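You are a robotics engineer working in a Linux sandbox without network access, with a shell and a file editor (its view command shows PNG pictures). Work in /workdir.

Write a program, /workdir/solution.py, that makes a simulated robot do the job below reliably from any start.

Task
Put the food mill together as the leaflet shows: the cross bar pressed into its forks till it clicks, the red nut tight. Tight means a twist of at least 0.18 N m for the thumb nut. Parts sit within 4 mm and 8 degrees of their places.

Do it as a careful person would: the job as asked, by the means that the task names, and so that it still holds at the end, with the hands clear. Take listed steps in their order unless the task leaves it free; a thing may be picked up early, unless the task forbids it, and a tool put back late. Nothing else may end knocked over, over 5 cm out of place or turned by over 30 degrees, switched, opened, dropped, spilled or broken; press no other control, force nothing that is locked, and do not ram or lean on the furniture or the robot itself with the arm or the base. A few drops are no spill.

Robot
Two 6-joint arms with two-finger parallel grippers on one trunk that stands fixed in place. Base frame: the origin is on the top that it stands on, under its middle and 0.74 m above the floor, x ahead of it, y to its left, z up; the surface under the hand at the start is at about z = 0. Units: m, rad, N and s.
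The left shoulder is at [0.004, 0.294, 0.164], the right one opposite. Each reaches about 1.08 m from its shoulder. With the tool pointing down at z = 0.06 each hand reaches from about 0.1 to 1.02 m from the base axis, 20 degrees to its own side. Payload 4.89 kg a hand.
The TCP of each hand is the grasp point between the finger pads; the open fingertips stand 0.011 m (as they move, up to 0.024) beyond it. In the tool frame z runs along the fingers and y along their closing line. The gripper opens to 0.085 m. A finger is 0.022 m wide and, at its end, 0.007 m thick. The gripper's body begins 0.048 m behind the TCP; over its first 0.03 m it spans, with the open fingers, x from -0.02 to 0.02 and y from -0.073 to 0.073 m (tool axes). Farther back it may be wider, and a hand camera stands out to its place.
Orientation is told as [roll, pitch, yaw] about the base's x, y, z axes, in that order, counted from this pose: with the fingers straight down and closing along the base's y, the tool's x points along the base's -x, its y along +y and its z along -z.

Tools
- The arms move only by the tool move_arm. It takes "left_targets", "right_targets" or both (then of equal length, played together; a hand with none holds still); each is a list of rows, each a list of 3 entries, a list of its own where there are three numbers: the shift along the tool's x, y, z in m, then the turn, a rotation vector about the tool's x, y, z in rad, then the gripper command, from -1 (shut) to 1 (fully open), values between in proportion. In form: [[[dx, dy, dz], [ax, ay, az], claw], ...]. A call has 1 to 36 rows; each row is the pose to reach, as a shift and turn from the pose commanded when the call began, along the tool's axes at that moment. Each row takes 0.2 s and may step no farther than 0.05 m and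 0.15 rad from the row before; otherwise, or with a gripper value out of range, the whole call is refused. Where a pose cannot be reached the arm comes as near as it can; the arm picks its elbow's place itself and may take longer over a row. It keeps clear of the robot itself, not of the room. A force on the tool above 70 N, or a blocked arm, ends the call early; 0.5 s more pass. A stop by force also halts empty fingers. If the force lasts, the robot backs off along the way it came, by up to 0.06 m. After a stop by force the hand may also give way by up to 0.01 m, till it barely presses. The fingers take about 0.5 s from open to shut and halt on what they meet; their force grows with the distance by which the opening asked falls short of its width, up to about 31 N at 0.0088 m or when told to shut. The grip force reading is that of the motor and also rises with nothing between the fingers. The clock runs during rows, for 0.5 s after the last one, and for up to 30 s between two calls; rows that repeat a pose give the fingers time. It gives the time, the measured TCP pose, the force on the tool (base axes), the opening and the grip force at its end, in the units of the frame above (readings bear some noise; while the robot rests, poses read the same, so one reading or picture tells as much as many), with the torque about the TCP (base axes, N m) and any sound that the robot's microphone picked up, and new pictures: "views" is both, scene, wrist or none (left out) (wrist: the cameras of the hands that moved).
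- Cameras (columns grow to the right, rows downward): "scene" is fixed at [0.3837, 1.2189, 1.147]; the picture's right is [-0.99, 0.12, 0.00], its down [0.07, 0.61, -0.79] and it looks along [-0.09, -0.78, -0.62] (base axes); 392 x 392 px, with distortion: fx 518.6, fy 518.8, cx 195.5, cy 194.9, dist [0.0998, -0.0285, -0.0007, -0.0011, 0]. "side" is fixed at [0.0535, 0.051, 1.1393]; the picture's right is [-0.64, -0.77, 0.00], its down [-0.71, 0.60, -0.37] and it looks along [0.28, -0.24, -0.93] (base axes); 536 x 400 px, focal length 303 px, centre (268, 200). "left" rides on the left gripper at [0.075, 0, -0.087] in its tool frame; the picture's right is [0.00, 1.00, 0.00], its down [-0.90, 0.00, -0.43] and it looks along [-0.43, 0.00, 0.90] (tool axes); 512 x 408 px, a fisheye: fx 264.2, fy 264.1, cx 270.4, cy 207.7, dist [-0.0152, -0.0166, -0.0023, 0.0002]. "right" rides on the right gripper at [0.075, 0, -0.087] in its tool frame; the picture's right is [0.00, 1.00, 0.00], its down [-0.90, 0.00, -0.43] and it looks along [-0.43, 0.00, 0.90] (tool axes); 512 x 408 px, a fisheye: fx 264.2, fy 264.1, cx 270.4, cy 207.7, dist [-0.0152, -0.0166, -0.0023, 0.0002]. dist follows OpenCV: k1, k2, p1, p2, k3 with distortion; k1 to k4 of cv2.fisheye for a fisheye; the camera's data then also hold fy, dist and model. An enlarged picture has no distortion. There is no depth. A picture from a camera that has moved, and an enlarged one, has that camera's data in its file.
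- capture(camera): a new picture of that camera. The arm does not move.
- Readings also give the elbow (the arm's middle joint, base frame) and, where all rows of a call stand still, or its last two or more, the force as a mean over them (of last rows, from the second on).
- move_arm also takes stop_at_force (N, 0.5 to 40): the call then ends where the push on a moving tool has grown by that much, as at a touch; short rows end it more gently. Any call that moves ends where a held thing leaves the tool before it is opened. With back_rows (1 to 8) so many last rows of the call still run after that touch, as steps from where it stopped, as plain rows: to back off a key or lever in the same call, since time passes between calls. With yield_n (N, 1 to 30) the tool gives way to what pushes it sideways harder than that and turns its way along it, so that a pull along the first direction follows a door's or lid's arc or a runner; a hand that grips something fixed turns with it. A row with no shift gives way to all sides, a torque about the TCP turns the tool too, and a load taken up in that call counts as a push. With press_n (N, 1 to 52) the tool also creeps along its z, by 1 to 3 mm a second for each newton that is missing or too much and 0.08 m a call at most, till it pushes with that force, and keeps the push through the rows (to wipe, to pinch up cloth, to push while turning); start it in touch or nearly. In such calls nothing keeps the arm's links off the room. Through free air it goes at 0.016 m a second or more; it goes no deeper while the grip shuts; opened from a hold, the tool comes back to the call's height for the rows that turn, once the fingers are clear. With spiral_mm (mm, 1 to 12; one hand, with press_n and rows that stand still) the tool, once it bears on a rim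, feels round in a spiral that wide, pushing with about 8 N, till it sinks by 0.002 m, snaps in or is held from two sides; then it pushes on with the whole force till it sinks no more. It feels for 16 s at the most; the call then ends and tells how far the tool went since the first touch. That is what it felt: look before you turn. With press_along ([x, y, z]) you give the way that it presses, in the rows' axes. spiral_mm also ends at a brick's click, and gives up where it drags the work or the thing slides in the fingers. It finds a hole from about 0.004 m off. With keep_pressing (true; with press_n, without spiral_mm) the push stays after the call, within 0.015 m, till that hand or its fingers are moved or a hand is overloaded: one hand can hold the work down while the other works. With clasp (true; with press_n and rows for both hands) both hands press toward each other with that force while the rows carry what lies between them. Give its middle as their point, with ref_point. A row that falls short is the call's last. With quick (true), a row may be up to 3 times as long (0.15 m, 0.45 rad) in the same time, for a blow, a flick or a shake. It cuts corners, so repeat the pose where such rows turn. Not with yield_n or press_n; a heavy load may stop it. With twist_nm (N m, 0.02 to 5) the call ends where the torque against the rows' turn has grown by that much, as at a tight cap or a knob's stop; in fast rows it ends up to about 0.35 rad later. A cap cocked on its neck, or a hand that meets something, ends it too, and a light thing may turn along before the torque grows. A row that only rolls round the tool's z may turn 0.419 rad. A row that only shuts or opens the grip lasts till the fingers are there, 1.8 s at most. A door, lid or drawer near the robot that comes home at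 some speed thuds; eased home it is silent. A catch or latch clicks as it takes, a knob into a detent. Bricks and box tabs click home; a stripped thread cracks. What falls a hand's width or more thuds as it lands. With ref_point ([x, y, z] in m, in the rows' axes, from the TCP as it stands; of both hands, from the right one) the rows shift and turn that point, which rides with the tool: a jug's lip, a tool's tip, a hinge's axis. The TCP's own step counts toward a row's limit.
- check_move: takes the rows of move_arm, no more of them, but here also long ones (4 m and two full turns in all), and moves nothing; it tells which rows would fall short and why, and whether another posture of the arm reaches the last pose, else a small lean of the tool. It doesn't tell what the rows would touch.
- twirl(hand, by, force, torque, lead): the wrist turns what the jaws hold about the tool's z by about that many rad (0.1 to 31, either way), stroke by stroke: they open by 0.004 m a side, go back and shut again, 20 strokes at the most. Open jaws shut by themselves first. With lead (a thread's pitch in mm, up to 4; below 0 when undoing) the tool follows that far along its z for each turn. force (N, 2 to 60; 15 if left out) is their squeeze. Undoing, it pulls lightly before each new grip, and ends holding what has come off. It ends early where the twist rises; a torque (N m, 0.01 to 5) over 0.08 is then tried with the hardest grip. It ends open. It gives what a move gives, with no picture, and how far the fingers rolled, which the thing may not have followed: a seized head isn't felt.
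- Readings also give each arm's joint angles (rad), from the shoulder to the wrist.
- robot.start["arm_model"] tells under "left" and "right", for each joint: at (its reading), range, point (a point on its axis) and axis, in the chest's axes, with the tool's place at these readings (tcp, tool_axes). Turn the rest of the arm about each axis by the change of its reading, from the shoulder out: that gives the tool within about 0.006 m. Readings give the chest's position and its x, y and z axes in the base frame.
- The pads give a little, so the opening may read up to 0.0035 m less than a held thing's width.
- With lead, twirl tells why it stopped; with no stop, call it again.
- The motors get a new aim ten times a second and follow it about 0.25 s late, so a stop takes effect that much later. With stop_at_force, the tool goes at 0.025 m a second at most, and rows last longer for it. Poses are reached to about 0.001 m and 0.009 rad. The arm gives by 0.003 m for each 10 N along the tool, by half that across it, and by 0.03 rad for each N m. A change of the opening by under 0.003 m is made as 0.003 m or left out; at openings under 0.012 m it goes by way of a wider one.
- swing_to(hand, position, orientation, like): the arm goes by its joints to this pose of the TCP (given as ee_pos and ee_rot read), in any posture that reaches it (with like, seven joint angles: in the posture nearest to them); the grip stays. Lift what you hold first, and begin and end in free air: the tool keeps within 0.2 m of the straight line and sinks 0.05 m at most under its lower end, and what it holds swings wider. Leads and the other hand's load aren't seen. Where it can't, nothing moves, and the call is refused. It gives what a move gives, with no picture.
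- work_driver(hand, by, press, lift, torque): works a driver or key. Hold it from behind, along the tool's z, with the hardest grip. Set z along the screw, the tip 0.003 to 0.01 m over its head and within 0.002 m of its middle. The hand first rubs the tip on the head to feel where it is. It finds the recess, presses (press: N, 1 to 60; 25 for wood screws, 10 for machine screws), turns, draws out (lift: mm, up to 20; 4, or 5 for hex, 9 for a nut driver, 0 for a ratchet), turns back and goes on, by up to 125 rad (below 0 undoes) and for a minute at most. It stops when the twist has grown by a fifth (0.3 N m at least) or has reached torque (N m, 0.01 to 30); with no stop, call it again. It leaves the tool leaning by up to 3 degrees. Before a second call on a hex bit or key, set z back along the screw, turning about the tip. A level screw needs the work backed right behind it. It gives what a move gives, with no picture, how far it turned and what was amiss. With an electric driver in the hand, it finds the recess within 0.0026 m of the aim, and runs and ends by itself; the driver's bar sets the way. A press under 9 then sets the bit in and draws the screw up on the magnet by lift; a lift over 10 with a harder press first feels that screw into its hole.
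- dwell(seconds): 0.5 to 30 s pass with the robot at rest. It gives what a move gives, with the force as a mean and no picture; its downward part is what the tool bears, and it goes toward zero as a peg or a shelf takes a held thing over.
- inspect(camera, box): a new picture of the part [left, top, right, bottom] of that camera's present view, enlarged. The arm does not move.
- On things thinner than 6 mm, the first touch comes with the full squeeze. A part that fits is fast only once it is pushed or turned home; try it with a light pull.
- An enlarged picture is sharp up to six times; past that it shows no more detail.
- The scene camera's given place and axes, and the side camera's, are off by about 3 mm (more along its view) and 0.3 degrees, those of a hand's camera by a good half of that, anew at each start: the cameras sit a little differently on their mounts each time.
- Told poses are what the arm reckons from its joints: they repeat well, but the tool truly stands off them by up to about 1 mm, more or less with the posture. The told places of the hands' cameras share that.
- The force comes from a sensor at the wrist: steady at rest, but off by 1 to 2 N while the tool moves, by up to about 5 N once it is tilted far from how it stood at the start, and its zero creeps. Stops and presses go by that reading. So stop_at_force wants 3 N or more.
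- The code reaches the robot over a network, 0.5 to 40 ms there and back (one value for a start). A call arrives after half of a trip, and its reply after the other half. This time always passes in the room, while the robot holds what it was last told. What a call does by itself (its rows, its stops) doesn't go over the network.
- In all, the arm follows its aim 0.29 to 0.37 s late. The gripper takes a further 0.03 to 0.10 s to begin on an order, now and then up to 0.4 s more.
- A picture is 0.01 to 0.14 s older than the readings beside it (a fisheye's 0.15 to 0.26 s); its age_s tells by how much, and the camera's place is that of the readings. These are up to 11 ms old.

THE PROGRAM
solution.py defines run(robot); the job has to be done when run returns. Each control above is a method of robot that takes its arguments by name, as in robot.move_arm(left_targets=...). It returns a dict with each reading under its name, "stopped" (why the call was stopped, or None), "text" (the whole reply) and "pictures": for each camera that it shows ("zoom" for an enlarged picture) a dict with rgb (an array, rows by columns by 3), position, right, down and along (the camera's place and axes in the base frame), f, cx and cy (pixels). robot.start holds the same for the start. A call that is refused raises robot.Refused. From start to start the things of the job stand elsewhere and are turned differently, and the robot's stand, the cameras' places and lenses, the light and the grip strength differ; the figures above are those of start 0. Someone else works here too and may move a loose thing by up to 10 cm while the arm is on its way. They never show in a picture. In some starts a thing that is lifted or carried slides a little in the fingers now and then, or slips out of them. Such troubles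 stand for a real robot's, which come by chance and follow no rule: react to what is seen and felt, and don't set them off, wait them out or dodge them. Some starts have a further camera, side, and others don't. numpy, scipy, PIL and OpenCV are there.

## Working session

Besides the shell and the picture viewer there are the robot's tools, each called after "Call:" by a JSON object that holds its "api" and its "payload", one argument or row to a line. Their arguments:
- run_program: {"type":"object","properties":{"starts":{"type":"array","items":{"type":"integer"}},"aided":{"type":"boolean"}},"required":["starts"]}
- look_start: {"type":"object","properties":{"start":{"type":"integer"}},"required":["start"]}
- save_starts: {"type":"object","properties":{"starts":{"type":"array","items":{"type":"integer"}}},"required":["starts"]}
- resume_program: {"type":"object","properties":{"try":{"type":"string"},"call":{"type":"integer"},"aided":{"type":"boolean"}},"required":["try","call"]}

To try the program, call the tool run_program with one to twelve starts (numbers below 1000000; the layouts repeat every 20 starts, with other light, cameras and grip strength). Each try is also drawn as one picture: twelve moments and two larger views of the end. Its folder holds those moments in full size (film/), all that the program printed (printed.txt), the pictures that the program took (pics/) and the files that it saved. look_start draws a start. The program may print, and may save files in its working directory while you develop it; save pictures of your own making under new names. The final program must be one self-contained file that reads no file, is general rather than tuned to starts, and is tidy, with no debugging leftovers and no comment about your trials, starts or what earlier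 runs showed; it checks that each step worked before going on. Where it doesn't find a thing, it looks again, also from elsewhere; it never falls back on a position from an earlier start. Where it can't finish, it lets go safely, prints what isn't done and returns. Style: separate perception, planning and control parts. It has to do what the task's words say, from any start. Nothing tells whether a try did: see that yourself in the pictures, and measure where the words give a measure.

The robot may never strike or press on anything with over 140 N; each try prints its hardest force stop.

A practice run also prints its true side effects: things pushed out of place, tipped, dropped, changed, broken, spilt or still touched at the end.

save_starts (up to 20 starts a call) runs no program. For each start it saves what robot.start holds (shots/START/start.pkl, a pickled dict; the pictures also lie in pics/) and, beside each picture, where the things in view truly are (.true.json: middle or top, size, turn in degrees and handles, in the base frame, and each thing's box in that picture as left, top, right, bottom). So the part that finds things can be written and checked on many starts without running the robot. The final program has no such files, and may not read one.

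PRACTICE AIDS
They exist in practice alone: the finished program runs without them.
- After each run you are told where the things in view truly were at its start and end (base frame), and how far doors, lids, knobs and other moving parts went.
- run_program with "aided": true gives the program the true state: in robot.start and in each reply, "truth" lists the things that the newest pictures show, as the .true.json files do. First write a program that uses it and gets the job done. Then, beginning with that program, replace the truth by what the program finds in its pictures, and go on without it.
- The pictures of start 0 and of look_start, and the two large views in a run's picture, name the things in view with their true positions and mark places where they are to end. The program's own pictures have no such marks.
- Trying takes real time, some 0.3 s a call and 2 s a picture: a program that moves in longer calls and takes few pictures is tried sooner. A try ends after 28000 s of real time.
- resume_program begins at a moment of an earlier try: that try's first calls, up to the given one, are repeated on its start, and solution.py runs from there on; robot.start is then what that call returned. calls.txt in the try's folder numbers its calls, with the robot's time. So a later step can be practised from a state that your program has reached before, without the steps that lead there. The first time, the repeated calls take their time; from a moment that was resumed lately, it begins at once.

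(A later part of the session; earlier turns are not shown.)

```bash
cd /workdir && ls runs/043_start105 runs/043_start105/pics | head -80 && sed -n 520,1000p solution.py
```

```text
runs/043_start105:
calls.txt
film
film.png
pics
printed.txt
solution.py

runs/043_start105/pics:
000_left.json
000_left.png
000_right.json
000_right.png
000_scene.json
000_scene.png
000_side.json
000_side.png
009_left.json
009_left.png
011_left.json
011_left.png
014_left.json
014_left.png
018_right.json
018_right.png
020_right.json
020_right.png
023_right.json
023_right.png
029_left.json
029_left.png
032_left.json
032_left.png
036_left.json
036_left.png
042_right.json
042_right.png
045_right.json
045_right.png
049_right.json
049_right.png
053_left.json
053_left.png
055_left.json
055_left.png
058_left.json
058_left.png
061_right.json
061_right.png
064_right.json
064_right.png
066_right.json
066_right.png
070_left.json
070_left.png
072_left.json
072_left.png
075_left.json
075_left.png
078_right.json
078_right.png
081_right.json
081_right.png
083_right.json
083_right.png
087_left.json
087_left.png
089_left.json
089_left.png
092_left.json
092_left.png
095_right.json
095_right.png
097_right.json
097_right.png
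100_right.json
100_right.png
104_left.json
104_left.png
106_left.json
    def robot_hides(self, points, margin=0.0):
        return robot_hides(self.eye, points, [(self.fingers, self.hand)], self.links, margin)

    def pixel_size(self, point):
        return np.linalg.norm(point - self.eye) / self.focal[0]

    def tone(self):
        return cv2.GaussianBlur(np.sqrt(self.rgb.astype(np.float32) / 255), (0, 0), 0.9)

    def edges(self):
        """For each pixel the edge's doubled angle as a vector, near unit length on a clear edge."""
        gx, gy = (cv2.Sobel(self.tone, cv2.CV_32F, k, 1 - k, scale=1 / 8) for k in (1, 0))
        doubled = np.dstack([(gx * gx - gy * gy).sum(2), (2 * gx * gy).sum(2)])
        size = np.linalg.norm(doubled, axis=2, keepdims=True)
        return doubled / (size + max(4 * self.grain, 0.02) ** 2)

    def grain(self):
        return float(np.median(np.linalg.norm(np.diff(self.tone, axis=1), axis=2)))


def sample(image, pixels):
    flat = pixels.reshape(-1, pixels.shape[-2], 2).astype(np.float32)
    return cv2.remap(image, flat, None, cv2.INTER_LINEAR).reshape(pixels.shape[:-1] + image.shape[2:])


def hidden(eye, points, things, skin=0.0002):
    """Which points are hidden by any of the things, given as (shape, pose)."""
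    out = np.zeros(len(points), bool)
    for shape, T in things:
        out |= shape.hides(apply(inverse(T), eye), apply(inverse(T), points), skin)
    return out


def robot_hides(eye, points, hand, links, margin):
    out = hidden(eye, points, hand, -margin)
    for a, b, radius in links:
        out[~out] = segment_gap(eye, points[~out], a, b) < radius + 4 * margin
    return out


class Outline:
    """Those edge points of a posed shape that one view can show."""

    def __init__(self, view, shape, T, blockers):
        self.view = view
        self.scale = view.pixel_size(apply(T, shape.centre))
        points, along = shape.edge_points(apply(inverse(T), view.eye), min(3 * self.scale, 0.001))
        world = apply(T, points)
        shown = view.holds(view.project(world)) & ~view.robot_hides(world) & ~hidden(view.eye, world, blockers)
        pick = np.flatnonzero(shown)[::max(1, shown.sum() // 300)]
        self.points, self.along = points[pick], along[pick]

    def trace(self, relative):
        """The points' pixels and the edges' normals, for poses of the shape in the camera's frame."""
        rotation = np.swapaxes(relative[..., :3, :3], -1, -2)
        local = self.points @ rotation + relative[..., None, :3, 3]
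        pixels = self.view.pixels(local)
        return pixels, unit(self.view.pixels(local + 1e-4 * self.along @ rotation) - pixels)[..., ::-1] * (1, -1)

    def agreement(self, relative, edges):
        pixels, normals = self.trace(relative)
        found = sample(edges, pixels)
        nx, ny = normals[..., 0], normals[..., 1]
        return found[..., 0] * (nx * nx - ny * ny) + found[..., 1] * 2 * nx * ny

    def match(self, relative, reach):
        """The picture's edges near the points, within reach pixels: places, normals, weights."""
        pixels, normals = self.trace(relative)
        steps = np.arange(-reach - 1, reach + 1.1, 0.5)
        line = pixels[:, None] + steps[:, None] * normals[:, None]
        profile = sum(sample(self.view.tone, line + k * normals[:, None, ::-1] * (1, -1)) for k in (-1.5, 0, 1.5)) / 3
        slope = np.linalg.norm(profile[:, 2:] - profile[:, :-2], axis=2)
        low, peak, high = slope[:, :-2], slope[:, 1:-1], slope[:, 2:]
        clear = peak ** 2 / (peak ** 2 + max(4 * self.view.grain, 0.02) ** 2) * (peak >= low) * (peak >= high)
        rows, best = np.arange(len(pixels)), (clear * np.exp(-(steps[2:-2] / reach) ** 2)).argmax(1)
        a, b, c = low[rows, best], peak[rows, best], high[rows, best]
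        offset = steps[2:-2][best] + 0.25 * (a - c) / np.minimum(a - 2 * b + c, -1e-9) * (clear[rows, best] > 0)
        return pixels + offset[:, None] * normals, normals, clear[rows, best]


@dataclass
class Fit:
    pose: np.ndarray
    support: float


def twists(rows):
    """Poses from rows of shift and rotation vector."""
    T = np.tile(np.eye(4), (len(rows), 1, 1))
    T[:, :3, :3], T[:, :3, 3] = Rotation.from_rotvec(rows[:, 3:]).as_matrix(), rows[:, :3]
    return T


def outlines_of(shape, T, views, blockers):
    found = [Outline(view, shape, T, blockers) for view in views]
    return [outline for outline in found if len(outline.points) >= 8]


def search(outlines, placed, extent):
    """The parameters (in units of their spread) that lay the outlines best on the pictures' edges."""
    random = np.random.default_rng(0)
    cloud = random.normal(size=(1200, 6))
    cloud[0] = 0
    for width in 0.5 ** np.arange(2, 7):
        poses, score = placed(cloud), -0.004 * (cloud ** 2).sum(1)
        for outline in outlines:
            blur = float(np.clip(width * extent / outline.scale, 1, 12))
            edges = cv2.GaussianBlur(outline.view.edges, (0, 0), blur) * np.hypot(1, blur / 1.5)
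            agreement = outline.agreement(inverse(outline.view.camera()) @ poses, edges)
            score += agreement.clip(-0.2, 1).mean(1) / len(outlines)
        best = cloud[np.argsort(-score)[:25]]
        cloud = np.vstack([best, np.repeat(best, 14, 0) + width * random.normal(size=(350, 6))])
    return best[0]


def settle(outlines, relative, x, reaches):
    """Draw the outlines onto the nearest edges; relative(view, rows) poses the shape in a camera's frame."""
    for reach in reaches:
        matches = [outline.match(relative(outline.view, x[None])[0], reach) for outline in outlines]
        for _ in range(2):
            stiffness, pull = np.eye(len(x)), -x
            for outline, (places, normals, weights) in zip(outlines, matches):
                pixels, _ = outline.trace(relative(outline.view, np.vstack([x, x + 1e-3 * np.eye(len(x))])))
                miss = ((pixels - places) * normals).sum(2)
                slopes = (miss[1:] - miss[0]) / 1e-3
                weights = 0.2 * weights ** 2 / (1 + (2.5 * miss[0] / reach) ** 2) ** 2
                stiffness += (slopes * weights) @ slopes.T
                pull -= (slopes * weights) @ miss[0]
            x = x + np.linalg.solve(stiffness, pull)
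    return x


def fit(shape, guess, views, spread, blockers=(), frame=None):
    """The shape's pose near a guess. The spread (shift, turn) counts in the frame, by default the guess."""
    frame, spread, blockers = guess if frame is None else frame, np.array(spread), list(blockers)

    def placed(rows):
        return frame @ twists(rows * spread) @ inverse(frame) @ guess

    def relative(view, rows):
        return inverse(view.camera()) @ placed(rows)

    x = np.zeros(6)
    outlines = outlines_of(shape, guess, views, blockers)
    if outlines:
        x = search(outlines, placed, spread[:3].max() + 0.5 * shape.radius * spread[3:].max())
    for reaches in ((4, 3), (3, 2, 2)):
        x = settle(outlines_of(shape, placed(x[None])[0], views, blockers), relative, x, reaches)
    return judge(shape, placed(x[None])[0], views, blockers)


def judge(shape, T, views, blockers):
    """How much of the posed shape's outline the pictures bear out."""
    votes = [o.agreement(inverse(o.view.camera()) @ T, o.view.edges) for o in outlines_of(shape, T, views, blockers)]
    votes = np.concatenate(votes + [[]])
    return Fit(T, float((votes > 0.35).sum() / max(len(votes), 40)))


def calibrate(shape, guess, views):
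    """The mount's error of the camera that took these views of one thing, and that thing's pose."""
    spread = np.array([0.005, 0.005, 0.0007, 0.001, 0.001, 0.03, 0.002, 0.002, 0.002, 0.003, 0.003, 0.003])
    lens = pose(CAMERA_PLACE)

    def mounts(rows):
        return lens @ twists(rows[:, 6:] * spread[6:]) @ inverse(lens)

    def placed(rows):
        return guess @ twists(rows[:, :6] * spread[:6])

    def relative(view, rows):
        return np.linalg.inv(view.camera(mounts(rows))) @ placed(rows)

    x = settle(outlines_of(shape, guess, views, []), relative, np.zeros(12), (8, 6, 5, 4, 3, 3, 2, 2, 2))
    return mounts(x[None])[0], placed(x[None])[0]


CELL, GRID_START, GRID_SIZE = 0.003, np.array([-0.15, -1.0]), (400, 660)
BARE, METAL, RED, WOOD, FILLED = range(5)


def ramp(values, low, high):
    return np.clip((values - low) / (high - low), 0, 1)


class ColourView:
    """What each pixel of a wide view shows (bare table, metal, red, wood), and which pixels count."""

    def __init__(self, view):
        self.view, self.eye = view, view.eye
        logs = np.log(cv2.GaussianBlur(view.rgb.astype(np.float32), (0, 0), 0.7) + 6)
        pixels = np.stack(np.meshgrid(*(np.arange(0.5, n, 2) for n in view.rgb.shape[1::-1])), -1)
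        self.size, pixels = pixels.shape[:2], pixels.reshape(-1, 2)
        flat = (pixels - view.middle) / view.focal
        bent, angles = np.linalg.norm(flat, axis=1) + 1e-9, np.linspace(0, 1.4, 100)
        angle = np.interp(bent, view.bent(angles), angles)
        rays = np.c_[flat * (np.sin(angle) / bent)[:, None], np.cos(angle)] @ view.camera()[:3, :3].T
        self.ground = self.eye + rays * (self.eye[2] / np.maximum(-rays[:, 2], 0.05))[:, None]
        self.open = view.holds(pixels) & (rays[:, 2] < -0.3)
        self.open[self.open] = ~view.robot_hides(self.ground[self.open], 0.002)
        hues = np.dstack([logs[..., 0] - logs[..., 1], logs[..., 0] - logs[..., 2]])
        samples = hues[::2, ::2].reshape(-1, 2)[self.open]
        hues -= np.median(samples[samples[:, 1] < np.percentile(samples[:, 1], 10) + 0.15], 0)
        filled, red = ramp(hues[..., 1], 0.17, 0.33), ramp(hues[..., 0], 0.65, 0.95)
        wood = ramp(hues[..., 1], 0.8, 1.1) * (1 - red)
        self.colours = np.dstack([1 - filled, filled * (1 - red), red, wood]).astype(np.float32)

    def cover(self, things, margin):
        self.open[self.open] &= ~hidden(self.eye, self.ground[self.open], things, -margin)

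    def at(self, points):
        """The colours at points in space, and how much this view counts there."""
        pixels = self.view.project(points)
        shown = sample(self.open.reshape(self.size).astype(np.float32), pixels / 2 - 0.25) > 0.99
        offset = points - self.eye
        return sample(self.colours, pixels), shown * offset[..., 2] ** 2 / (offset ** 2).sum(-1) ** 2


def patch(xs, ys, z, step=0.008):
    return corners(*(np.linspace(a, b, int((b - a) / step) + 1 + (b > a)) for a, b in (xs, ys)), [z])


def fan(radii, degrees, z):
    """Points on opposite sectors."""
    return np.array([(s * r * np.cos(a), s * r * np.sin(a), z) for r in radii for a in rad(degrees) for s in (1, -1)])


def border(half_x, half_y, step, centre=(0, 0, 0)):
    sides = [patch((x, x), (-half_y, half_y), 0, step) for x in (-half_x, half_x)]
    return np.vstack(sides + [patch((-half_x, half_x), (y, y), 0, step) for y in (-half_y, half_y)]) + centre


# For each thing: the turns to try, and the colours that groups of its points must show. The first group leads.
PATTERNS = {
    "bowl": (range(0, 360, 3), [(RED, patch((-0.004, 0.004), (0.127, 0.19), 0.11)), (METAL, ring(0.094, 0.11, 24)),
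                                (METAL, ring(0.057, 0.045, 16)), (BARE, ring(0.125, 0.11, 24)),
                                (BARE, border(0.02, 0.05, 0.02, (0, 0.165, 0.11)))]),
    "leaflet": (range(0, 360, 4), [(FILLED, patch((-0.2, 0.2), (-0.088, -0.05), 0, 0.04)),
                                   (FILLED, patch((-0.2, 0.2), (0, 0), 0.2, 0.04)),
                                   (BARE, patch((-0.2, 0.2), (-0.107, -0.107), 0, 0.03)),
                                   (BARE, corners((-0.222, 0.222), (-0.09, -0.07), [0]))]),
    "stand": (range(0, 90, 6), [(WOOD, patch((-0.034, 0.034), (-0.034, 0.034), 0.015, 0.02)),
                                (BARE, border(0.05, 0.05, 0.02))]),
    "crank": (range(0, 360, 5), [(RED, ring(0.005, 0.03, 6, KNOB[:2])), (METAL, ring(0.008, 0.015, 8)),
                                 (METAL, patch((-0.002, 0.002), (0.016, 0.05), 0)),
                                 (BARE, border(0.02, 0.057, 0.015, (0, 0.036, 0)))]),
    "bar": (range(0, 180, 2), [(METAL, patch((-0.097, 0.097), (-0.004, 0.004), 0.015, 0.012)),
                               (BARE, corners(np.linspace(-0.1, 0.1, 9), (-0.018, 0.018), [0])),
                               (BARE, corners((-0.112, 0.112), (-0.004, 0.004), [0.015]))]),
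    "disc": ([0], [(METAL, lathe([(0.02, 0), (0.04, 0)], 16)), (METAL, ring(0.055, 0)), (BARE, ring(0.068, 0))]),
    "paddle": (range(0, 180, 6), [(METAL, fan((0.025, 0.037, 0.048), np.arange(12, 110, 12), 0.015)),
                                  (BARE, fan((0.035, 0.05), (137, 150, 163), 0.015)), (BARE, ring(0.066, 0.015))]),
    "nut": ([0], [(RED, ring(0.007, 0.015, 10)), (BARE, ring(0.021, 0.015, 16))]),
}
# The colours along the core of a part, which show whichever way it lies.
CORES = {"disc": [(METAL, lathe([(0.02, 0), (0.04, 0)], 16))],
         "paddle": [(METAL, np.linspace(0.008 * Z, 0.088 * Z, 9))],
         "bar": [(METAL, patch((-0.097, 0.097), (0, 0), 0.005, 0.012))],
         "crank": [(RED, KNOB + ring(0.005, 0, 6)), (METAL, ring(0.005, 0.007, 6)),
                   (METAL, patch((0, 0), (0.016, 0.05), 0.002))],
         "nut": [(RED, ring(0.005, 0.008, 6))]}


def shows_core(name, T, views):
    """Whether the core of a part at T shows its colours in any of the wide views."""
    return any(all(view.at(apply(T, points))[0][:, colour].mean() > 0.6 for colour, points in CORES[name])
               for view in map(ColourView, views))


def patterns_of(name):
    """(rest, turns, groups) for each way of lying that has a look of its own."""
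    degrees, groups = PATTERNS[name]
    yield np.eye(4), degrees, groups
    if name == "paddle":
        yield rise(STAND_HEIGHT), degrees, [(METAL, groups[0][1] + STAND_HEIGHT * Z)]
    for rest in (rest for rest in RESTS[name][1:] if lean_of(rest) < 3):
        around = patch((-0.13, 0.13), (-0.13, 0.13), 0, 0.005)
        gaps = np.linalg.norm(around[:, None, :2] - apply(rest, SHAPES[name].cloud)[:, :2], axis=2).min(1)
        groups = [(colour, apply(rest, points)) for colour, points in CORES[name]]
        groups = [(colour, np.c_[points[:, :2], points[:, 2].round(2)]) for colour, points in groups]
        yield rest, range(0, 360, 5), groups + [(BARE, around[abs(gaps - 0.012) < 0.002])]


class Overview:
    """Wide views laid over each other on level grids, to find things by their colours."""

    def __init__(self, views):
        self.views, self.layers = views, {}
        self.cells = np.moveaxis(np.indices(GRID_SIZE), 0, -1) * CELL + GRID_START

    def cover(self, things):
        for view in self.views:
            view.cover(things, 0.003)
        self.layers = {}

    def crop(self, edges):
        """Leave out what shows beyond the table's edges."""
        for view in self.views:
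            view.open &= (view.ground @ edges[:, :3].T + edges[:, 3] > 0.012).all(1)
        self.layers = {}

    def layer(self, z):
        """The share of each colour in each cell at that height, times whether it was seen; and that."""
        if z not in self.layers:
            seen = [view.at(np.dstack([self.cells, np.full(GRID_SIZE, z)])) for view in self.views]
            colours, weights = np.array([c for c, _ in seen]), np.array([w for _, w in seen], np.float32)
            weights /= weights.sum(0) + 1e-9
            mean = (colours * weights[..., None]).sum(0)
            bare = (colours[..., BARE] * ramp(weights, 0.05, 0.15)).max(0)
            known = weights.sum(0)
            self.layers[z] = np.dstack([bare, mean[..., 1:], known - bare, known]).astype(np.float32)
        return self.layers[z]

    def table(self):
        """The corners of the table top."""
        bare = cv2.morphologyEx((self.layer(0)[..., BARE] > 0.5).astype(np.uint8), cv2.MORPH_OPEN, np.ones((7, 7)))
        top = max(cv2.findContours(bare, cv2.RETR_EXTERNAL, cv2.CHAIN_APPROX_SIMPLE)[0], key=cv2.contourArea)
        return cv2.boxPoints(cv2.minAreaRect(top))[:, ::-1] * CELL + GRID_START

    def scores(self, groups, places, rotation):
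        score = np.ones(len(places))
        for colour, points in groups:
            alive = score > 0.15
            if alive.any():
                at = ((places[alive, None] + (points @ rotation.T)[:, :2] - GRID_START) / CELL)[..., ::-1]
                found = np.hstack([sample(self.layer(z), at[:, points[:, 2] == z]) for z in set(points[:, 2])])
                found = found[..., [colour, -1]].mean(1)
                score[alive] *= (found[:, 0] + 0.05) / (found[:, 1] + 0.1) * (found[:, 1] + 0.05) ** 0.15
        return score

    def candidates(self, degrees, groups, allowed, count=3):
        """The likeliest places of a pattern, each with its score; allowed(places) says where it may lie."""
        colour, points = groups[0]
        anchor = points[len(points) // 2]
        lead = self.cells[self.layer(anchor[2])[..., colour] > 0.4]
        lead = lead[allowed(lead)]
        lead = lead[::1 + len(lead) // 4000]
        rows = [np.zeros((0, 4))]
        for yaw in rad(degrees) if len(lead) else ():
            rotation = turn(Z, yaw)[:3, :3]
            places = lead - (rotation @ anchor)[:2]
            rows.append(np.c_[places, np.full(len(places), yaw), self.scores(groups, places, rotation)])
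        rows, found = np.vstack(rows), []
        while len(found) < count and len(rows) and rows[:, 3].max() > 0.15:
            x, y, yaw, score = rows[rows[:, 3].argmax()]
            found.append((score, pose((x, y, 0), yaw * Z)))
            rows = rows[np.hypot(rows[:, 0] - x, rows[:, 1] - y) > 0.03]
        return found


SEEN_CLEARLY, SEEN_WELL, SEEN = 0.8, 0.55, 0.4
PATTERN_FLOORS = collections.defaultdict(lambda: 0.36, bowl=0.15, stand=0.15)
LYING_FLAT, LYING_LOOSE = (0.003, 0.003, 0.001, 0.004, 0.004, 0.06), (0.005, 0.005, 0.008, 0.1, 0.1, 0.12)
AS_GRIPPED, SLID = (0.001, 0.001, 0.0002, 0.005, 0.02, 0.02), (0.004, 0.001, 0.004, 0.02, 0.1, 0.03)
SLID_FAR = (0.004, 0.001, 0.006, 0.02, 0.15, 0.3)


def likelier(expected, other):
    """The expected fit, unless the pictures clearly favour the other."""
    return other if other.support > expected.support + 0.08 else expected


class Scene:
    """Where the things are. Those that sit in the bowl move with it."""

    def __init__(self):
        self.things, self.fitted = {}, []
        self.edges, self.walls = None, np.zeros((0, 4))

    def shapes(self, *left_out):
        return [(SHAPES[name], T) for name, T in self.things.items() if name not in left_out]

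    def put(self, name, T):
        if name == "bowl" and name in self.things:
            change = T @ inverse(self.things[name])
            self.things |= {part: change @ self.things[part] for part in self.fitted}
        if name == "disc" and T[2, 2] < 0:  # it leans on its pin: count its turn from the highest point of its rim
            T = T @ turn(Z, np.arctan2(T[2, 0], -T[2, 1]))
        self.things[name] = T

    def turn_over(self, name):
        """A part that looks the same from both sides has proved to be upside down."""
        self.fitted.remove(name)
        self.things[name] = self.things[name] @ RESTS[name][-1]

    def top_of(self, name):
        return self.things[name] @ rise(SHAPES[name].points[:, 2].max())

    def seat_of(self, name):
        """Where a part belongs: the disc and the bar go by the bowl, the others by the part under them."""
        return upright(self.things["bowl"] if name in ("disc", "bar") else self.top_of(HOSTS[name]), PARTS[name].seat)

    def play_of(self, name):
        """How far a fitted part may lie off where it was last seen."""
        lean = 0.005 if name == "disc" else 0.012 if "bar" in self.fitted else 0.025
        return 0.001, 0.001, 0.0004, lean, lean, 0.001 if name == "disc" else 0.1

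    def is_seated(self, name, height):
        T = inverse(self.things["bowl"]) @ self.things[name]
        in_line = name != "bar" or abs(T[0, 0]) > np.cos(rad(3.5))
        return in_line and np.hypot(*T[:2, 3]) < 0.006 and -0.01 < T[2, 3] - height < 0.0055 and lean_of(T) < rad(10)

    def is_by_bowl(self, T):
        return np.linalg.norm((T - self.things["bowl"])[:2, 3]) < 0.2 and T[2, 3] > 0.03

    def map_table(self, overview):
        """Find the table's edges as planes; each is taken for a wall unless the floor shows beyond it."""
        starts = overview.table()
        ends = np.roll(starts, -1, 0)
        inward = unit((ends - starts)[:, ::-1] * (1, -1))
        inward *= np.sign(((starts.mean(0) - starts) * inward).sum(1))[:, None]
        self.edges, walls = np.c_[inward, np.zeros(4), -(inward * starts).sum(1)], []
        for a, b, plane in zip(starts, ends, self.edges):
            beyond = np.linspace(a, b, 40) - 0.04 * plane[:2]
            found = sample(overview.layer(0), (beyond[:, ::-1] - GRID_START[::-1]) / CELL).mean(0)
            if found[RED] + found[WOOD] < 0.5 * found[-1] and plane[0] < 0.7:
                walls.append(plane)
        self.walls = np.reshape(walls, (-1, 4))

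    def lying(self, name, guess, views):
        """The pose of a loose thing near a guess: at rest on the table, unless the pictures say otherwise."""
        blockers, (place, rest) = self.shapes(name), nearest_rest(name, guess)
        flat = fit(SHAPES[name], place @ rest, views, LYING_FLAT, blockers, place)
        if name == "bowl" or (flat.support > SEEN_CLEARLY and name != "paddle"):
            return flat
        return likelier(flat, fit(SHAPES[name], guess, views, LYING_LOOSE, blockers, guess @ inverse(rest)))

    def overview(self, views, *sought):
        """The wide views, with the things covered that aren't sought."""
        overview = Overview([ColourView(view) for view in views])
        if self.edges is None:
            self.map_table(overview)
        overview.cover(self.shapes(*sought, *self.fitted * ("bowl" in sought)))
        return overview

    def find(self, name, overview, views, near=None):
        """The best fit of a thing on the table, or only within reach of a place; None where it doesn't show."""
        def allowed(places):
            on_table = (places @ self.edges[:, :2].T + self.edges[:, 3] > 0.008).all(1)
            on_table &= np.linalg.norm(np.c_[places[:, 0], abs(places[:, 1])] - SHOULDER[:2], axis=1) > 0.085
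            return on_table & (near is None or np.linalg.norm(places - near[:2, 3], axis=1) < 0.3)

        best, most = None, 0
        if name in PARTS:
            overview.crop(self.edges)
        for rest, degrees, groups in patterns_of(name):
            for score, place in overview.candidates(degrees, groups, allowed):
                found = Fit(place, score) if name == "leaflet" else self.lying(name, place @ rest, views)
                merit = score * found.support ** 3
                if found.support > SEEN and score * found.support > PATTERN_FLOORS[name] and merit > most:
                    best, most = found, merit
            if best and best.support > SEEN_CLEARLY and abs(best.pose[2, 3] - rest[2, 3]) < 0.01:
                break
        return best

    def find_all(self, names, views):
        """Look for these things in wide views; returns those that are still missing."""
        overview, missing = self.overview(views, *names), []
        for name in (name for name in PATTERNS if name in names):
            found = self.find(name, overview, views)
            if found:
                self.put(name, found.pose)
                overview.cover([(SHAPES[name], found.pose)])
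            else:
                missing.append(name)
        return missing

    def find_in_bowl(self, name, views):
        """Look for a part in the bowl or on it. Tells whether it was found."""
        guesses = [self.seat_of(name) @ turn(Z, yaw) for yaw in rad(range(0, 360, 15))]
        fits = [fit(SHAPES[name], T, views, LYING_LOOSE, self.shapes(name)) for T in guesses]
        best = max(fits, key=lambda found: found.support)
        if best.support < SEEN_WELL or not shows_core(name, best.pose, views):
            return False
        self.things[name] = best.pose
        if self.is_seated(name, PARTS[name].seat):
            self.fitted.append(name)
        return True
```

View /workdir/runs/043_start105/film.png

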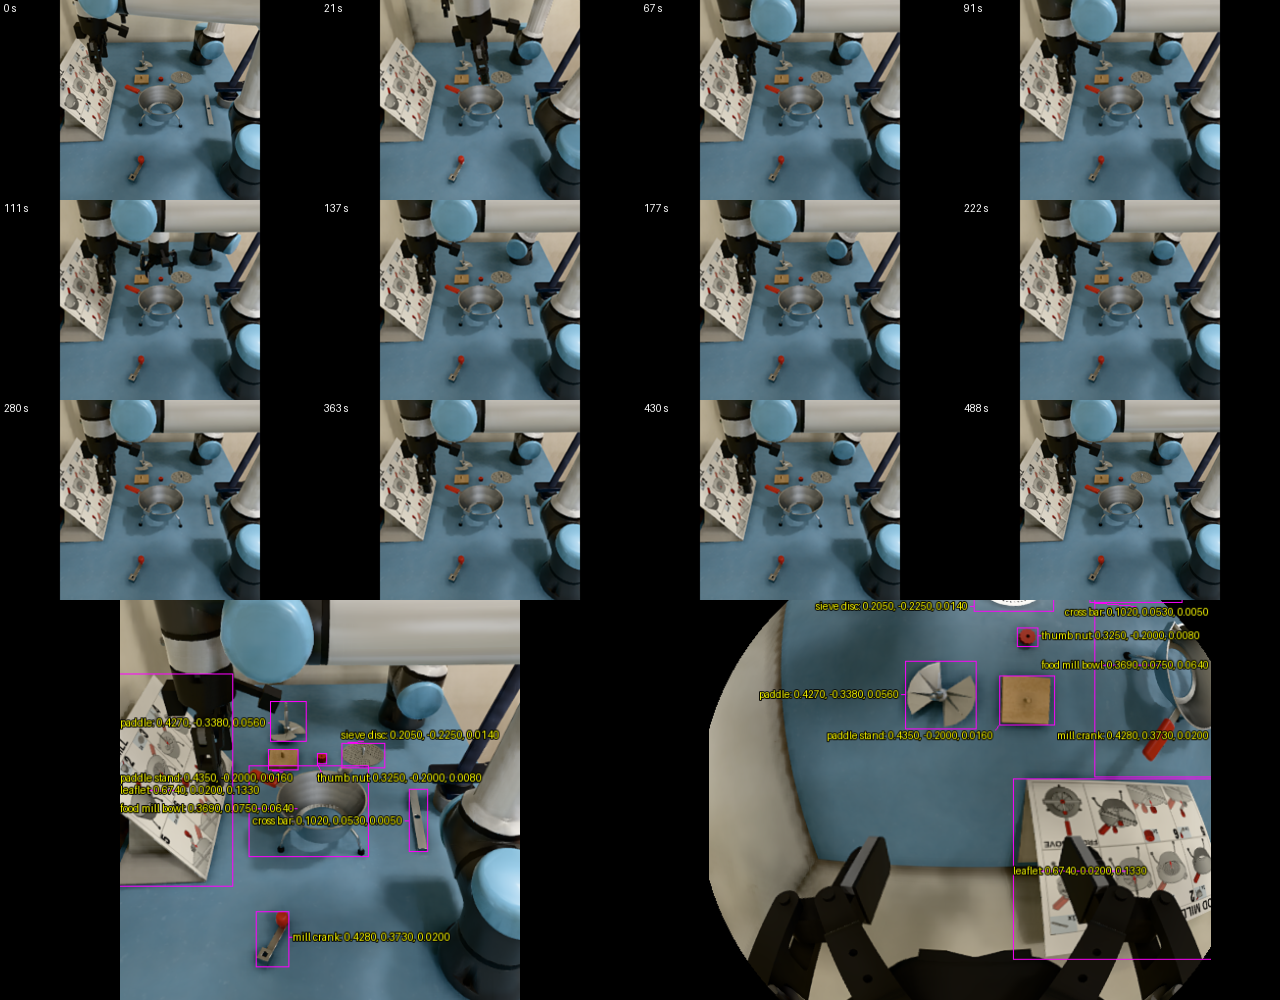

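```bash
cd /workdir && sed -n 1000,1480p solution.py
```

```text
    def confirm(self, name, views):
        """Measure a loose thing anew where it was. Tells whether it is still there."""
        found = self.lying(name, self.things[name], views)
        if found.support > SEEN_WELL:
            self.put(name, found.pose)
        return found.support > SEEN_WELL

    def update(self, views):
        """Check every loose thing in wide views and look for those that are gone; returns the missing ones."""
        gone = [name for name in PATTERNS if name not in self.fitted
                and (name == "leaflet" or name not in self.things or not self.confirm(name, views))]
        return self.find_all(gone, views)

    def track(self, name, views):
        """Measure a loose thing anew; unless it shows clearly, look round there too. Tells whether it was found."""
        here, found = self.lying(name, self.things[name], views), None
        if here.support < (SEEN_CLEARLY if name in PARTS else SEEN_WELL):
            found = self.find(name, self.overview(views[:1], name), views, self.things[name])
        if here.support > SEEN_WELL:
            found = likelier(here, found or here)
        if found:
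            self.put(name, found.pose)
        return found is not None

    def strays(self, view, *left_out):
        """The loose things that should show well in this view but are no longer near it."""
        lost = []
        for name in [name for name in self.things if name not in (*left_out, *self.fitted, "leaflet")]:
            points = apply(self.things[name], SHAPES[name].cloud)
            shown = view.holds(view.project(points), 20) & ~view.robot_hides(points, 0.002)
            shown &= ~hidden(view.eye, points, self.shapes(name, *self.fitted))
            if shown.mean() > 0.7 and np.linalg.norm(points.mean(0) - view.eye) < 0.4:
                if self.lying(name, self.things[name], [view]).support < SEEN and not self.track(name, [view]):
                    lost.append(name)
        return lost

    def measure_bowl(self, views, extra=()):
        found = fit(SHAPES["bowl"], self.things["bowl"], views, (0.003, 0.003, 0.0005, 0.002, 0.002, 0.03),
                    self.shapes("bowl") + list(extra))
        if found.support > SEEN:
            self.put("bowl", found.pose)
        return found.support > SEEN

    def follow_crank(self, views):
        """Find how far the crank has turned, and the paddle with it."""
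        crank, blockers = self.things["crank"], self.shapes("crank", "paddle")
        turns = [upright(crank) @ turn(Z, yaw) @ inverse(upright(crank)) for yaw in rad(range(0, 360, 2))]
        best = max(turns, key=lambda T: judge(SHAPES["crank"], T @ crank, views, blockers).support)
        self.things |= {name: best @ self.things[name] for name in ("crank", "paddle")}

    def measure_fitted(self, name, views, spreads, extra=()):
        """Measure a part in the bowl anew, the narrowest spread first. Tells whether the pictures bear it out."""
        blockers = self.shapes(name) + list(extra)
        found = functools.reduce(likelier, (fit(SHAPES[name], self.things[name], views, s, blockers) for s in spreads))
        if found.support > SEEN:
            self.things[name] = found.pose
        return found.support > SEEN


def grip_seen(name, views, grip):
    """The tool's pose in the frame of the part that it holds, or None where the part doesn't show."""
    def sunk(depth, spread):
        lower = rise(-depth) @ hand
        return fit(SHAPES[name], lower @ inverse(grip), views, spread, frame=lower @ rise(0.015))

    hand, spin = views[0].hand, np.r_[np.zeros(5), 0.12 * (name == "nut")]
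    found = likelier(sunk(0, AS_GRIPPED + spin), sunk(0, SLID + spin))
    for depth in (0.012, 0.024, 0.036) if found.support < SEEN_WELL else ():
        found = likelier(found, sunk(depth, SLID_FAR))
    return inverse(found.pose) @ hand if found.support > SEEN else None


# =============================================================================
# Planning
# =============================================================================

SELF_MARGIN, FREE_MARGIN = 0.038, 0.03
ROW_SHIFT, ROW_TURN = 0.035, 0.11


def other(side):
    return "right" if side == "left" else "left"


def arm_links(side, joints, opening):
    """One posture's capsules (start, end, radius): the links from the base out, then the hand."""
    T, links = skeleton(side, joints)
    reach = opening / 2 + 0.007
    hand = [((-0.04, 0, -0.099), (0.075, 0, -0.097), 0.028), ((0, -0.054, -0.075), (0, 0.054, -0.075), 0.024)]
    hand += [((0, s * (reach + 0.012), -0.04), (0, s * reach, tip_reach(opening) - 0.01), 0.016) for s in (1, -1)]
    return [(a[0], b[0], r) for a, b, r in links] + [(apply(T[0], a), apply(T[0], b), r) for a, b, r in hand]


def capsule_gaps(spheres, capsules):
    """For each posture, the least gap between its spheres (x, y, z, radius) and the capsules."""
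    columns = [np.broadcast_arrays(*column) for column in zip(*capsules)]
    start, end, radius = np.stack(columns[0], -2), np.stack(columns[1], -2), np.stack(columns[2], -1)
    axis = (end - start)[..., None, :, :]
    offset = spheres[:, :, None, :3] - start[..., None, :, :]
    offset -= axis * ((offset * axis).sum(-1) / (axis * axis).sum(-1)).clip(0, 1)[..., None]
    return (np.sqrt((offset * offset).sum(-1)) - radius - spheres[:, :, None, 3]).min((1, 2))


@dataclass
class Room:
    """What an arm has to keep clear of."""
    things: dict
    walls: np.ndarray
    joints: dict
    openings: dict

    def without(self, *names):
        return replace(self, things={name: T for name, T in self.things.items() if name not in names})

    def posed(self, side, joints, opening):
        return replace(self, joints=self.joints | {side: joints}, openings=self.openings | {side: opening})

    def shapes(self):
        return [(SHAPES[name], T) for name, T in self.things.items()]

    def links(self, side):
        """The capsules of the robot that may block this hand's camera."""
        own, others = (arm_links(s, self.joints[s], self.openings[s]) for s in (side, other(side)))
        return own[:6] + others + MAST + FLANGES

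    def thing_gaps(self, spheres):
        flat = spheres.reshape(-1, 4)
        gaps = (flat[:, :3] @ self.walls[:, :3].T + self.walls[:, 3]).min(1, initial=1.0) - flat[:, 3]
        for shape, T in self.shapes():
            local = apply(inverse(T), flat[:, :3])
            near = np.linalg.norm(local - shape.centre, axis=1) < shape.radius + flat[:, 3] + 2 * FREE_MARGIN
            gaps[near] = np.minimum(gaps[near], shape.gap(local[near]) - flat[near, 3])
        return gaps.reshape(spheres.shape[:2]).min(1)

    def gaps(self, side, joints, opening, load=None):
        """For each posture three gaps: to the robot (beyond its margin), to things and walls, to the table."""
        T, links = skeleton(side, joints)

        def riding(balls):
            centres = balls[:, :3] @ np.swapaxes(T[:, :3, :3], 1, 2) + T[:, None, :3, 3]
            return np.dstack([centres, np.broadcast_to(balls[:, 3], centres.shape[:2])])

        def beads(a, b, radius):
            count = 2 + int(np.linalg.norm(b[0] - a[0]) / 0.045)
            return np.dstack([np.linspace(a, b, count, axis=1), np.full((len(a), count), radius)])

        hand = np.hstack([riding(hand_spheres(opening))] + [beads(*link) for link in links[6:]])
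        whole = np.hstack([hand] + [beads(*link) for link in links[2:6]])
        rest = MAST + arm_links(other(side), self.joints[other(side)], self.openings[other(side)])
        robot = np.minimum(capsule_gaps(hand, links[:3]), capsule_gaps(whole, rest)) - SELF_MARGIN
        things = np.ones(len(T))
        if load is not None:
            carried = riding(np.c_[load, np.zeros(len(load))])
            things = np.minimum(capsule_gaps(carried, links[:5]), capsule_gaps(carried, rest))
            hand, whole = np.hstack([hand, carried]), np.hstack([whole, carried])
        return np.c_[robot, np.minimum(things, self.thing_gaps(whole)), (hand[..., 2] - hand[..., 3]).min(1)]

    def least_gaps(self, side, poses, opening, load=None):
        """The least gaps along the straight ways between the poses; negative where the arm can't go."""
        steps = poses[:1] + [T for A, B in zip(poses, poses[1:]) for T in between(A, B, 0.025, 0.2)]
        joints = [solve_joints(side, T) for T in steps]
        if any(q is None for q in joints) or np.abs(np.diff(joints, axis=0)).max(initial=0) > 0.8:
            return -np.ones(3)
        return self.gaps(side, np.array(joints), opening, load).min(0)

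    def route(self, side, goal, load=None):
        """Tool poses on a free way to the goal, with as much room as can be had; none if there is no way.

        An empty hand keeps high. A load stays low where it can, so that it wouldn't fall far.
        """
        opening, ends = self.openings[side], [self.joints[side], solve_joints(side, goal)]
        if ends[1] is None or self.gaps(side, ends[1], opening)[0, 0] < -0.005:
            return []
        end_poses = skeleton(side, ends)[0]
        end_gaps = self.gaps(side, np.array(ends), opening, load) - 0.001

        def clear(joints, margin):
            height = 0.16 if load is None and margin == FREE_MARGIN else FREE_MARGIN
            away = np.linalg.norm(skeleton(side, joints)[0][:, None, :3, 3] - end_poses[:, :3, 3], axis=2)
            eased = (end_gaps + away[..., None] * (0.02, 5 * margin, 3 * height)).min(1)
            return (self.gaps(side, joints, opening, load) >= np.minimum((0.001, margin, height), eased)).all(1)

        def free(a, b, margin):
            joints = np.linspace(a, b, 3 + int(np.abs(b - a) @ (30, 30, 25, 12, 12, 6)))
            return all(clear(joints[k::3], margin).all() for k in (1, 0, 2))

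        for margin, count in ((FREE_MARGIN, 15), (0.02, 40), (0.012, 60), (0.005, 80)):
            stations = way_stations(side, ends, count)
            stations = np.vstack([ends, stations[clear(stations, margin)]])
            tolls = 1 + 40 * (load is not None) * np.maximum(self.gaps(side, stations, opening, load)[:, 2] - 0.04, 0)
            stops = shortest_way(stations, tolls, functools.partial(free, margin=margin))
            if stops is not None:
                return [T for a, b in zip(stops, stops[1:]) for T in joint_line(side, a, b)]
        return []


def way_stations(side, end_joints, count):
    """Postures to go by: over, behind and about both ends, between them, and spread over the table."""
    random = np.random.default_rng(count)
    line = skeleton(side, np.linspace(*end_joints, 9))[0]
    ends = line[[0, -1]]
    poses = [rise(up) @ T @ rise(-back) for T, up, back in itertools.product(ends, (0, 0.05, 0.12, 0.22), (0, 0.08))
             if up or back]
    poses += [rise(ends[:, 2, 3].min() + up - T[2, 3]) @ T for T in line[1:-1] for up in (0.012, 0.05, 0.1, 0.16)]
    for T, size in itertools.product(ends, np.linspace(0.2, 1, count)):
        shift, spin = random.uniform((-0.16, -0.16, 0), (0.16, 0.16, 0.25)), random.normal(0, (0.15, 0.15, 0.6))
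        poses.append(pose(size * shift) @ T @ pose(rotvec=size ** 2 * spin))
    for _ in range(count):
        poses.append(tool_pose(random.uniform((0.15, -0.6, 0.25), (0.5, 0.6, 0.45)), random.uniform(-2.5, 2.5)))
    return np.array([q for q in (solve_joints(side, T) for T in poses) if q is not None])


def shortest_way(postures, tolls, free, tries=600):
    """The cheapest chain of free moves from the first posture to the second, checking moves only as needed."""
    lengths = np.linalg.norm((postures[:, None] - postures) * (1, 1, 1, 0.4, 0.4, 0.15), axis=2) + 0.02
    lengths *= tolls[:, None] + tolls
    checked = set()
    for _ in range(tries):
        before = dijkstra(lengths, indices=0, return_predecessors=True)[1]
        if before[1] < 0:
            break
        chain = [1]
        while chain[0]:
            chain.insert(0, before[chain[0]])
        for a, b in zip(chain, chain[1:]):
            if (a, b) not in checked and not free(postures[a], postures[b]):
                lengths[a, b] = lengths[b, a] = np.inf
                break
            checked.add((a, b))
        else:
            return postures[chain]
    return None


def joint_line(side, a, b):
    """Tool poses, each one row apart, on the straight way between two postures."""
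    poses = skeleton(side, np.linspace(a, b, 40))[0]
    longest = max(max(distance(A, B) / ROW_SHIFT, angle_between(A, B) / ROW_TURN) for A, B in zip(poses, poses[1:]))
    return list(skeleton(side, np.linspace(a, b, 2 + int(39 * longest))[1:])[0])


SIDE_ROOM, LOOK_BACK, LIFT, TIP_CLEARANCE = 0.007, 0.08, 0.025, 0.0025
FITTING_TILTS, MOVING_TILTS = (0, 12, -12, 25), np.arange(-180, 180, 11.25)
FIT, MOVE, HAND_OVER = "fit", "move", "hand over"
REST_POSTURES = [np.array([pan, lift, 1.55 - lift, 1.55, np.pi / 2, 0])
                 for pan, lift in ((0, -0.15), (-0.8, -0.15), (-1.5, -0.15), (-0.45, -0.4), (0.7, -0.15))]


@dataclass
class Grip:
    """The tool's pose in a part's frame, and the width between the fingers."""
    pose: np.ndarray
    width: float

    @property
    def wide(self):
        return self.width + 2 * SIDE_ROOM

    def load(self, name):
        """The held part's points in the tool frame."""
        return apply(inverse(self.pose), SHAPES[name].cloud)

    def lack(self, T):
        """How much higher the fingertips have to be to stay off the table, with the part at T."""
        reach = self.wide / 2 + 0.007
        tips = corners((-0.011, 0.011), (-reach, reach), [tip_reach(self.width)])
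        return max(TIP_CLEARANCE - apply(T @ self.pose, tips)[:, 2].min(), 0)

    def cleared(self, T):
        """The grip, slid along its pads until the fingertips stay off the table."""
        hand = T @ self.pose
        up = Z - hand[2, 1] * hand[:3, 1]
        return Grip(inverse(T) @ pose(self.lack(T) * up / max(up[2], 0.1)) @ hand, self.width)

    def suits(self, T):
        """Whether the hand comes from above and has room over the table, with the part at T."""
        hand, spheres = T @ self.pose, hand_spheres(self.wide)
        lowest = (apply(hand, spheres[:, :3])[:, 2] - spheres[:, 3]).min()
        from_above = hand[2, 2] < -0.15 and (abs(hand[2, 1]) < 0.6 or self.width < 0.005)
        return from_above and self.lack(T) < 0.008 and lowest > -self.lack(T)


@dataclass
class Transfer:
    """Which arm takes a part with which grip while the other one rests, and what it does with the part."""
    side: str
    rest: np.ndarray
    grip: Grip
    aim: str


def grip_at(pinch, yaw, tilt):
    """Whatever the tilt, the pads' lowest corner keeps to the pinch's depth."""
    raised = max(0.008 * np.cos(tilt) + 0.011 * abs(np.sin(tilt)) - pinch.depth, 0)
    tool = tool_pose(raised * Z, yaw, tilt) @ rise(0.008 - tip_reach(pinch.width))
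    return Grip(pose(pinch.middle, pinch.roll * X) @ tool, pinch.width)


def slant_of(hand):
    return np.pi - lean_of(hand)


def grip_options(name, T):
    """(cost, aim, kind, grip) for the grips on a part that lies at T, the cheapest first.

    A part that can't be fitted at once is moved to a handier spot and stood more upright on the way.
    The bar, which can't be rolled over on the table, goes from hand to hand for that.
    """
    options, fallen = [], lean_of(T) > rad(40)
    for pinch in PARTS[name].pinches:
        for tilt, yaw in itertools.product(rad(FITTING_TILTS) if pinch.precise and not fallen else (), rad(pinch.yaws)):
            options.append((1.5 * abs(tilt) + pinch.cost, FIT, (pinch, tilt), grip_at(pinch, yaw, tilt)))
        for tilt, yaw in itertools.product(rad(MOVING_TILTS), rad(pinch.yaws)):
            plain = grip_at(pinch, yaw, tilt)
            slant = slant_of(T @ plain.pose)
            for rest in RELEASES[name] if slant < rad(pinch.slant) else ():
                grip = plain.cleared(rest).cleared(T)
                if distance(grip.pose, plain.pose) < 0.011 and grip.suits(rest) and grip.suits(T):
                    cost = 1.5 + 0.25 * (slant + slant_of(rest @ grip.pose)) + pinch.cost
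                    passed = fallen and abs(pinch.middle[0]) > 0.05
                    options.append((cost + 2 * lean_of(rest) * (not passed), HAND_OVER if passed else MOVE, None, grip))
                    break
    return sorted(options, key=lambda option: option[0])


def rooms_with_idle_arm(room, side):
    """The room for this arm, with the other one in each of its free rest postures."""
    idle, clear = other(side), room.posed(side, REST_POSTURES[0], FULLY_OPEN)
    free = [q for q in REST_POSTURES if (clear.gaps(idle, q, FULLY_OPEN) > (0, 0.02, 0)).all()]
    return [room.posed(idle, q, FULLY_OPEN) for q in free]


def strain(side, T, gaps):
    """What speaks against a pose: little room, joints near their ends, a stretched arm."""
    q = solve_joints(side, T)
    slack = np.minimum(q - JOINT_RANGE[:, 0], JOINT_RANGE[:, 1] - q).min()
    return np.maximum(np.array([0.02, 0.025, 0.45, 1.2]) - (gaps[0], gaps[1], slack, q[2]), 0) @ (25, 60, 1, 0.5)


def lift_height(room, name, T):
    """How far a part is raised straight up: off the table, or out of the bowl."""
    points = apply(inverse(room.things["bowl"]) @ T, SHAPES[name].cloud)
    inside = (np.hypot(points[:, 0], points[:, 1]) < 0.095) & (points[:, 2] > 0.04)
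    return max(LIFT, PARTS[name].entry + 0.005 - points[:, 2].min()) if inside.mean() > 0.3 else LIFT


def pick_strain(room, side, name, T, grip):
    """The strain of taking the part, which lies at T, with this grip; infinite if that can't be done."""
    hold = T @ grip.pose
    if solve_joints(side, hold) is None:
        return np.inf
    way = [hold @ rise(-LOOK_BACK), hold, rise(lift_height(room, name, T)) @ hold]
    gaps = room.without(name).least_gaps(side, way, grip.wide)
    if (gaps < (0, 0.003, 0)).any():
        return np.inf
    if replace(room, things={name: T}).least_gaps(side, [hold, hold @ rise(-0.05)], grip.wide)[1] < 0:
        return np.inf
    return strain(side, hold, gaps)


def placings(room, side, name, seat, grip, origin):
    """(cost, the part's final pose) for each way of bringing it from a tool pose to its seat, the best first."""
    part, found = PARTS[name], []
    around = room.without(name, "disc", "paddle", "bar")
    for yaw in rad(np.arange(0, 360, part.symmetry)):
        T = seat @ turn(Z, yaw)
        hold = T @ grip.pose
        way = [rise(part.entry - part.seat + 0.04) @ hold, hold, hold @ rise(-0.06)]
        gaps = around.least_gaps(side, way, grip.wide)
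        if (gaps > (0, 0.004, 0)).all():
            travel = np.abs(solve_joints(side, hold) - solve_joints(side, origin, 0.2)).max()
            found.append((strain(side, hold, gaps) + 0.15 * travel, T))
    return sorted(found, key=lambda option: option[0])


def plan_transfer(room, name, seat, tried):
    """The best way to take a part. Holds like those that were tried before count against."""
    T, best, least, seatings = room.things[name], None, np.inf, {}
    rooms = [(side, rank, work) for side in SIDES for rank, work in enumerate(rooms_with_idle_arm(room, side))]
    for (cost, aim, kind, grip), (side, rank, work) in itertools.product(grip_options(name, T), rooms):
        hold, key = T @ grip.pose, (kind, side, rank)
        cost += 0.15 * rank + 0.6 * sum(s == side and angle_between(hold, H) < 0.4 for s, H in tried)
        if cost + seatings.get(key, 0) < least:
            cost += pick_strain(work, side, name, T, grip)
        if aim == FIT and cost < least and key not in seatings:
            seatings[key] = 0.5 * min((s for s, _ in placings(work, side, name, seat, grip, hold)), default=np.inf)
        if cost + seatings.get(key, 0) < least:
            best, least = Transfer(side, work.joints[other(side)], grip, aim), cost + seatings.get(key, 0)
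    if best is None:
        raise Trouble(f"no hand can get at the {name}")
    return best


def free_spots(room, side, name, rest):
    """(cost, pose) for poses of a part on the bare table in this arm's easy reach, the best first."""
    here, spots = skeleton(side, room.joints[side])[0][0], []
    for spot in corners(np.arange(0.22, 0.62, 0.04), np.arange(-0.6, 0.61, 0.05), [0]):
        reach = np.linalg.norm(spot - SHOULDER * (1, SIDES[side], 0))
        for yaw in rad(range(0, 360, 30)) if 0.3 < reach < 0.7 else ():
            T = pose(spot, yaw * Z) @ rest
            gap = room.thing_gaps(np.insert(apply(T, SHAPES[name].cloud), 3, 0, 1)[None])[0]
            if gap > 0.02:
                spots.append((20 * max(0.06 - gap, 0) + abs(reach - 0.42) + 0.5 * distance(T, here), T))
    return sorted(spots, key=lambda spot: spot[0])


def set_down_poses(room, side, name, grip):
    """Yield poses in which this arm can leave the held part, as upright and as handy to take again as can be."""
    for rest in filter(grip.suits, RELEASES[name]):
        options = grip_options(name, rest)
        next_grips = [option[3] for option in options if option[0] < options[0][0] + 0.05]
        found, least = [], np.inf
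        for cost, T in free_spots(room, side, name, rise(grip.lack(rest)) @ rest):
            if cost < least + 0.3:
                cost += pick_strain(room, side, name, T, grip)
            if cost < least + 0.3:
                cost += min(pick_strain(room, side, name, T, g) for g in next_grips[::1 + len(next_grips) // 5])
            if cost < least + 0.3:
                found, least = found + [(cost, T)], min(least, cost)
        yield from [T for _, T in sorted(found, key=lambda spot: spot[0])][:20:4]


def plan_hand_over(room, side, name, grip):
    """The held part's pose, and the other hand's grip from its upper side, at which the hands can meet."""
    taker, best, least, random = other(side), None, np.inf, np.random.default_rng(0)
    seconds = [grip_at(pinch, yaw, 0) for pinch in PARTS[name].pinches if not pinch.roll for yaw in rad(pinch.yaws)]
    seconds = [second for second in seconds if 0.1 < abs(second.pose[0, 3] - grip.pose[0, 3]) < 0.14]
    for spin in Rotation.from_quat(random.normal(size=(3000, 4))).as_rotvec():
        T = pose(random.uniform((0.25, -0.25, 0.15), (0.55, 0.25, 0.35)), spin)
        hold = T @ grip.pose
        reachable = [second for second in seconds if solve_joints(taker, T @ second.pose) is not None]
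        if not reachable or solve_joints(side, hold) is None:
            continue
        gaps = room.least_gaps(side, [hold, hold @ rise(-LOOK_BACK)], grip.wide, grip.load(name))
        cost = 2 * T[2, 3] + strain(side, hold, gaps) if (gaps > (0, 0.03, 0.04)).all() else np.inf
        for second in reachable if cost < least else ():
            total = cost + pick_strain(room.posed(side, solve_joints(side, hold), grip.wide), taker, name, T, second)
            if total < least:
                best, least = (T, second), total
    if best is None:
        raise Trouble(f"the hands can't pass the {name} between them")
    return best


def way_in(things, name, T):
    """The part's poses from its entry height down to its seat T; the bar follows the shaft at first."""
    part = PARTS[name]
    if name != "bar":
        return [rise(part.entry - part.seat) @ T, rise(min(0.03, part.entry - part.seat - 0.001)) @ T, T]
    shaft = [apply(things["paddle"], (z - things["paddle"][2, 3]) * Z) for z in (part.entry, 0.162, 0.13)]
    return [pose(point - T[:3, 3]) @ T for point in shaft] + [rise(0.007) @ T, T]


def camera_eye(hand):
    return apply(hand, CAMERA_PLACE)


def plan_hover(room, side, name, T, grip, key_points):
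    """A tool pose near the way in from which the camera sees the key points past the held part."""
    over, best, most = rise(PARTS[name].entry - T[2, 3]) @ T @ grip.pose, None, -np.inf
    load, axes = grip.load(name), unit(np.array([over[:3, 0] * (-1, -1, 0), over[:3, 1] * (1, 1, 0), Z]))
    for offset in corners((0, -0.02, 0.02, 0.04, 0.07), (0, -0.02, 0.02, -0.04, 0.04), (0.015, 0.035)):
        hand = pose(offset @ axes) @ over
        blockers = [(hand_shape(round(grip.width * 1000)), hand), (SHAPES[name], hand @ inverse(grip.pose))]
        merit = (~hidden(camera_eye(hand), key_points, blockers, -0.003)).mean() - 3 * np.linalg.norm(offset)
        if merit > most and (room.least_gaps(side, [hand, over], grip.width, load) > 0).all():
            best, most = hand, merit
    if best is None:
        raise Trouble(f"no room to hold the {name} over the bowl")
    return best


def plan_lookouts(room, side, point, count, height):
    """Tool poses over a point, turned as differently as can be, from which the camera sees it."""
    options = []
    for yaw in rad(np.arange(0, 360, 15)):
        T = tool_pose(point + Z * height, yaw) @ pose(-0.025 * X)
        if (room.least_gaps(side, [T], FULLY_OPEN) > (0.003, 0.02, 0)).all():
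            q = solve_joints(side, T)
            links = room.posed(side, q, FULLY_OPEN).links(side)
```

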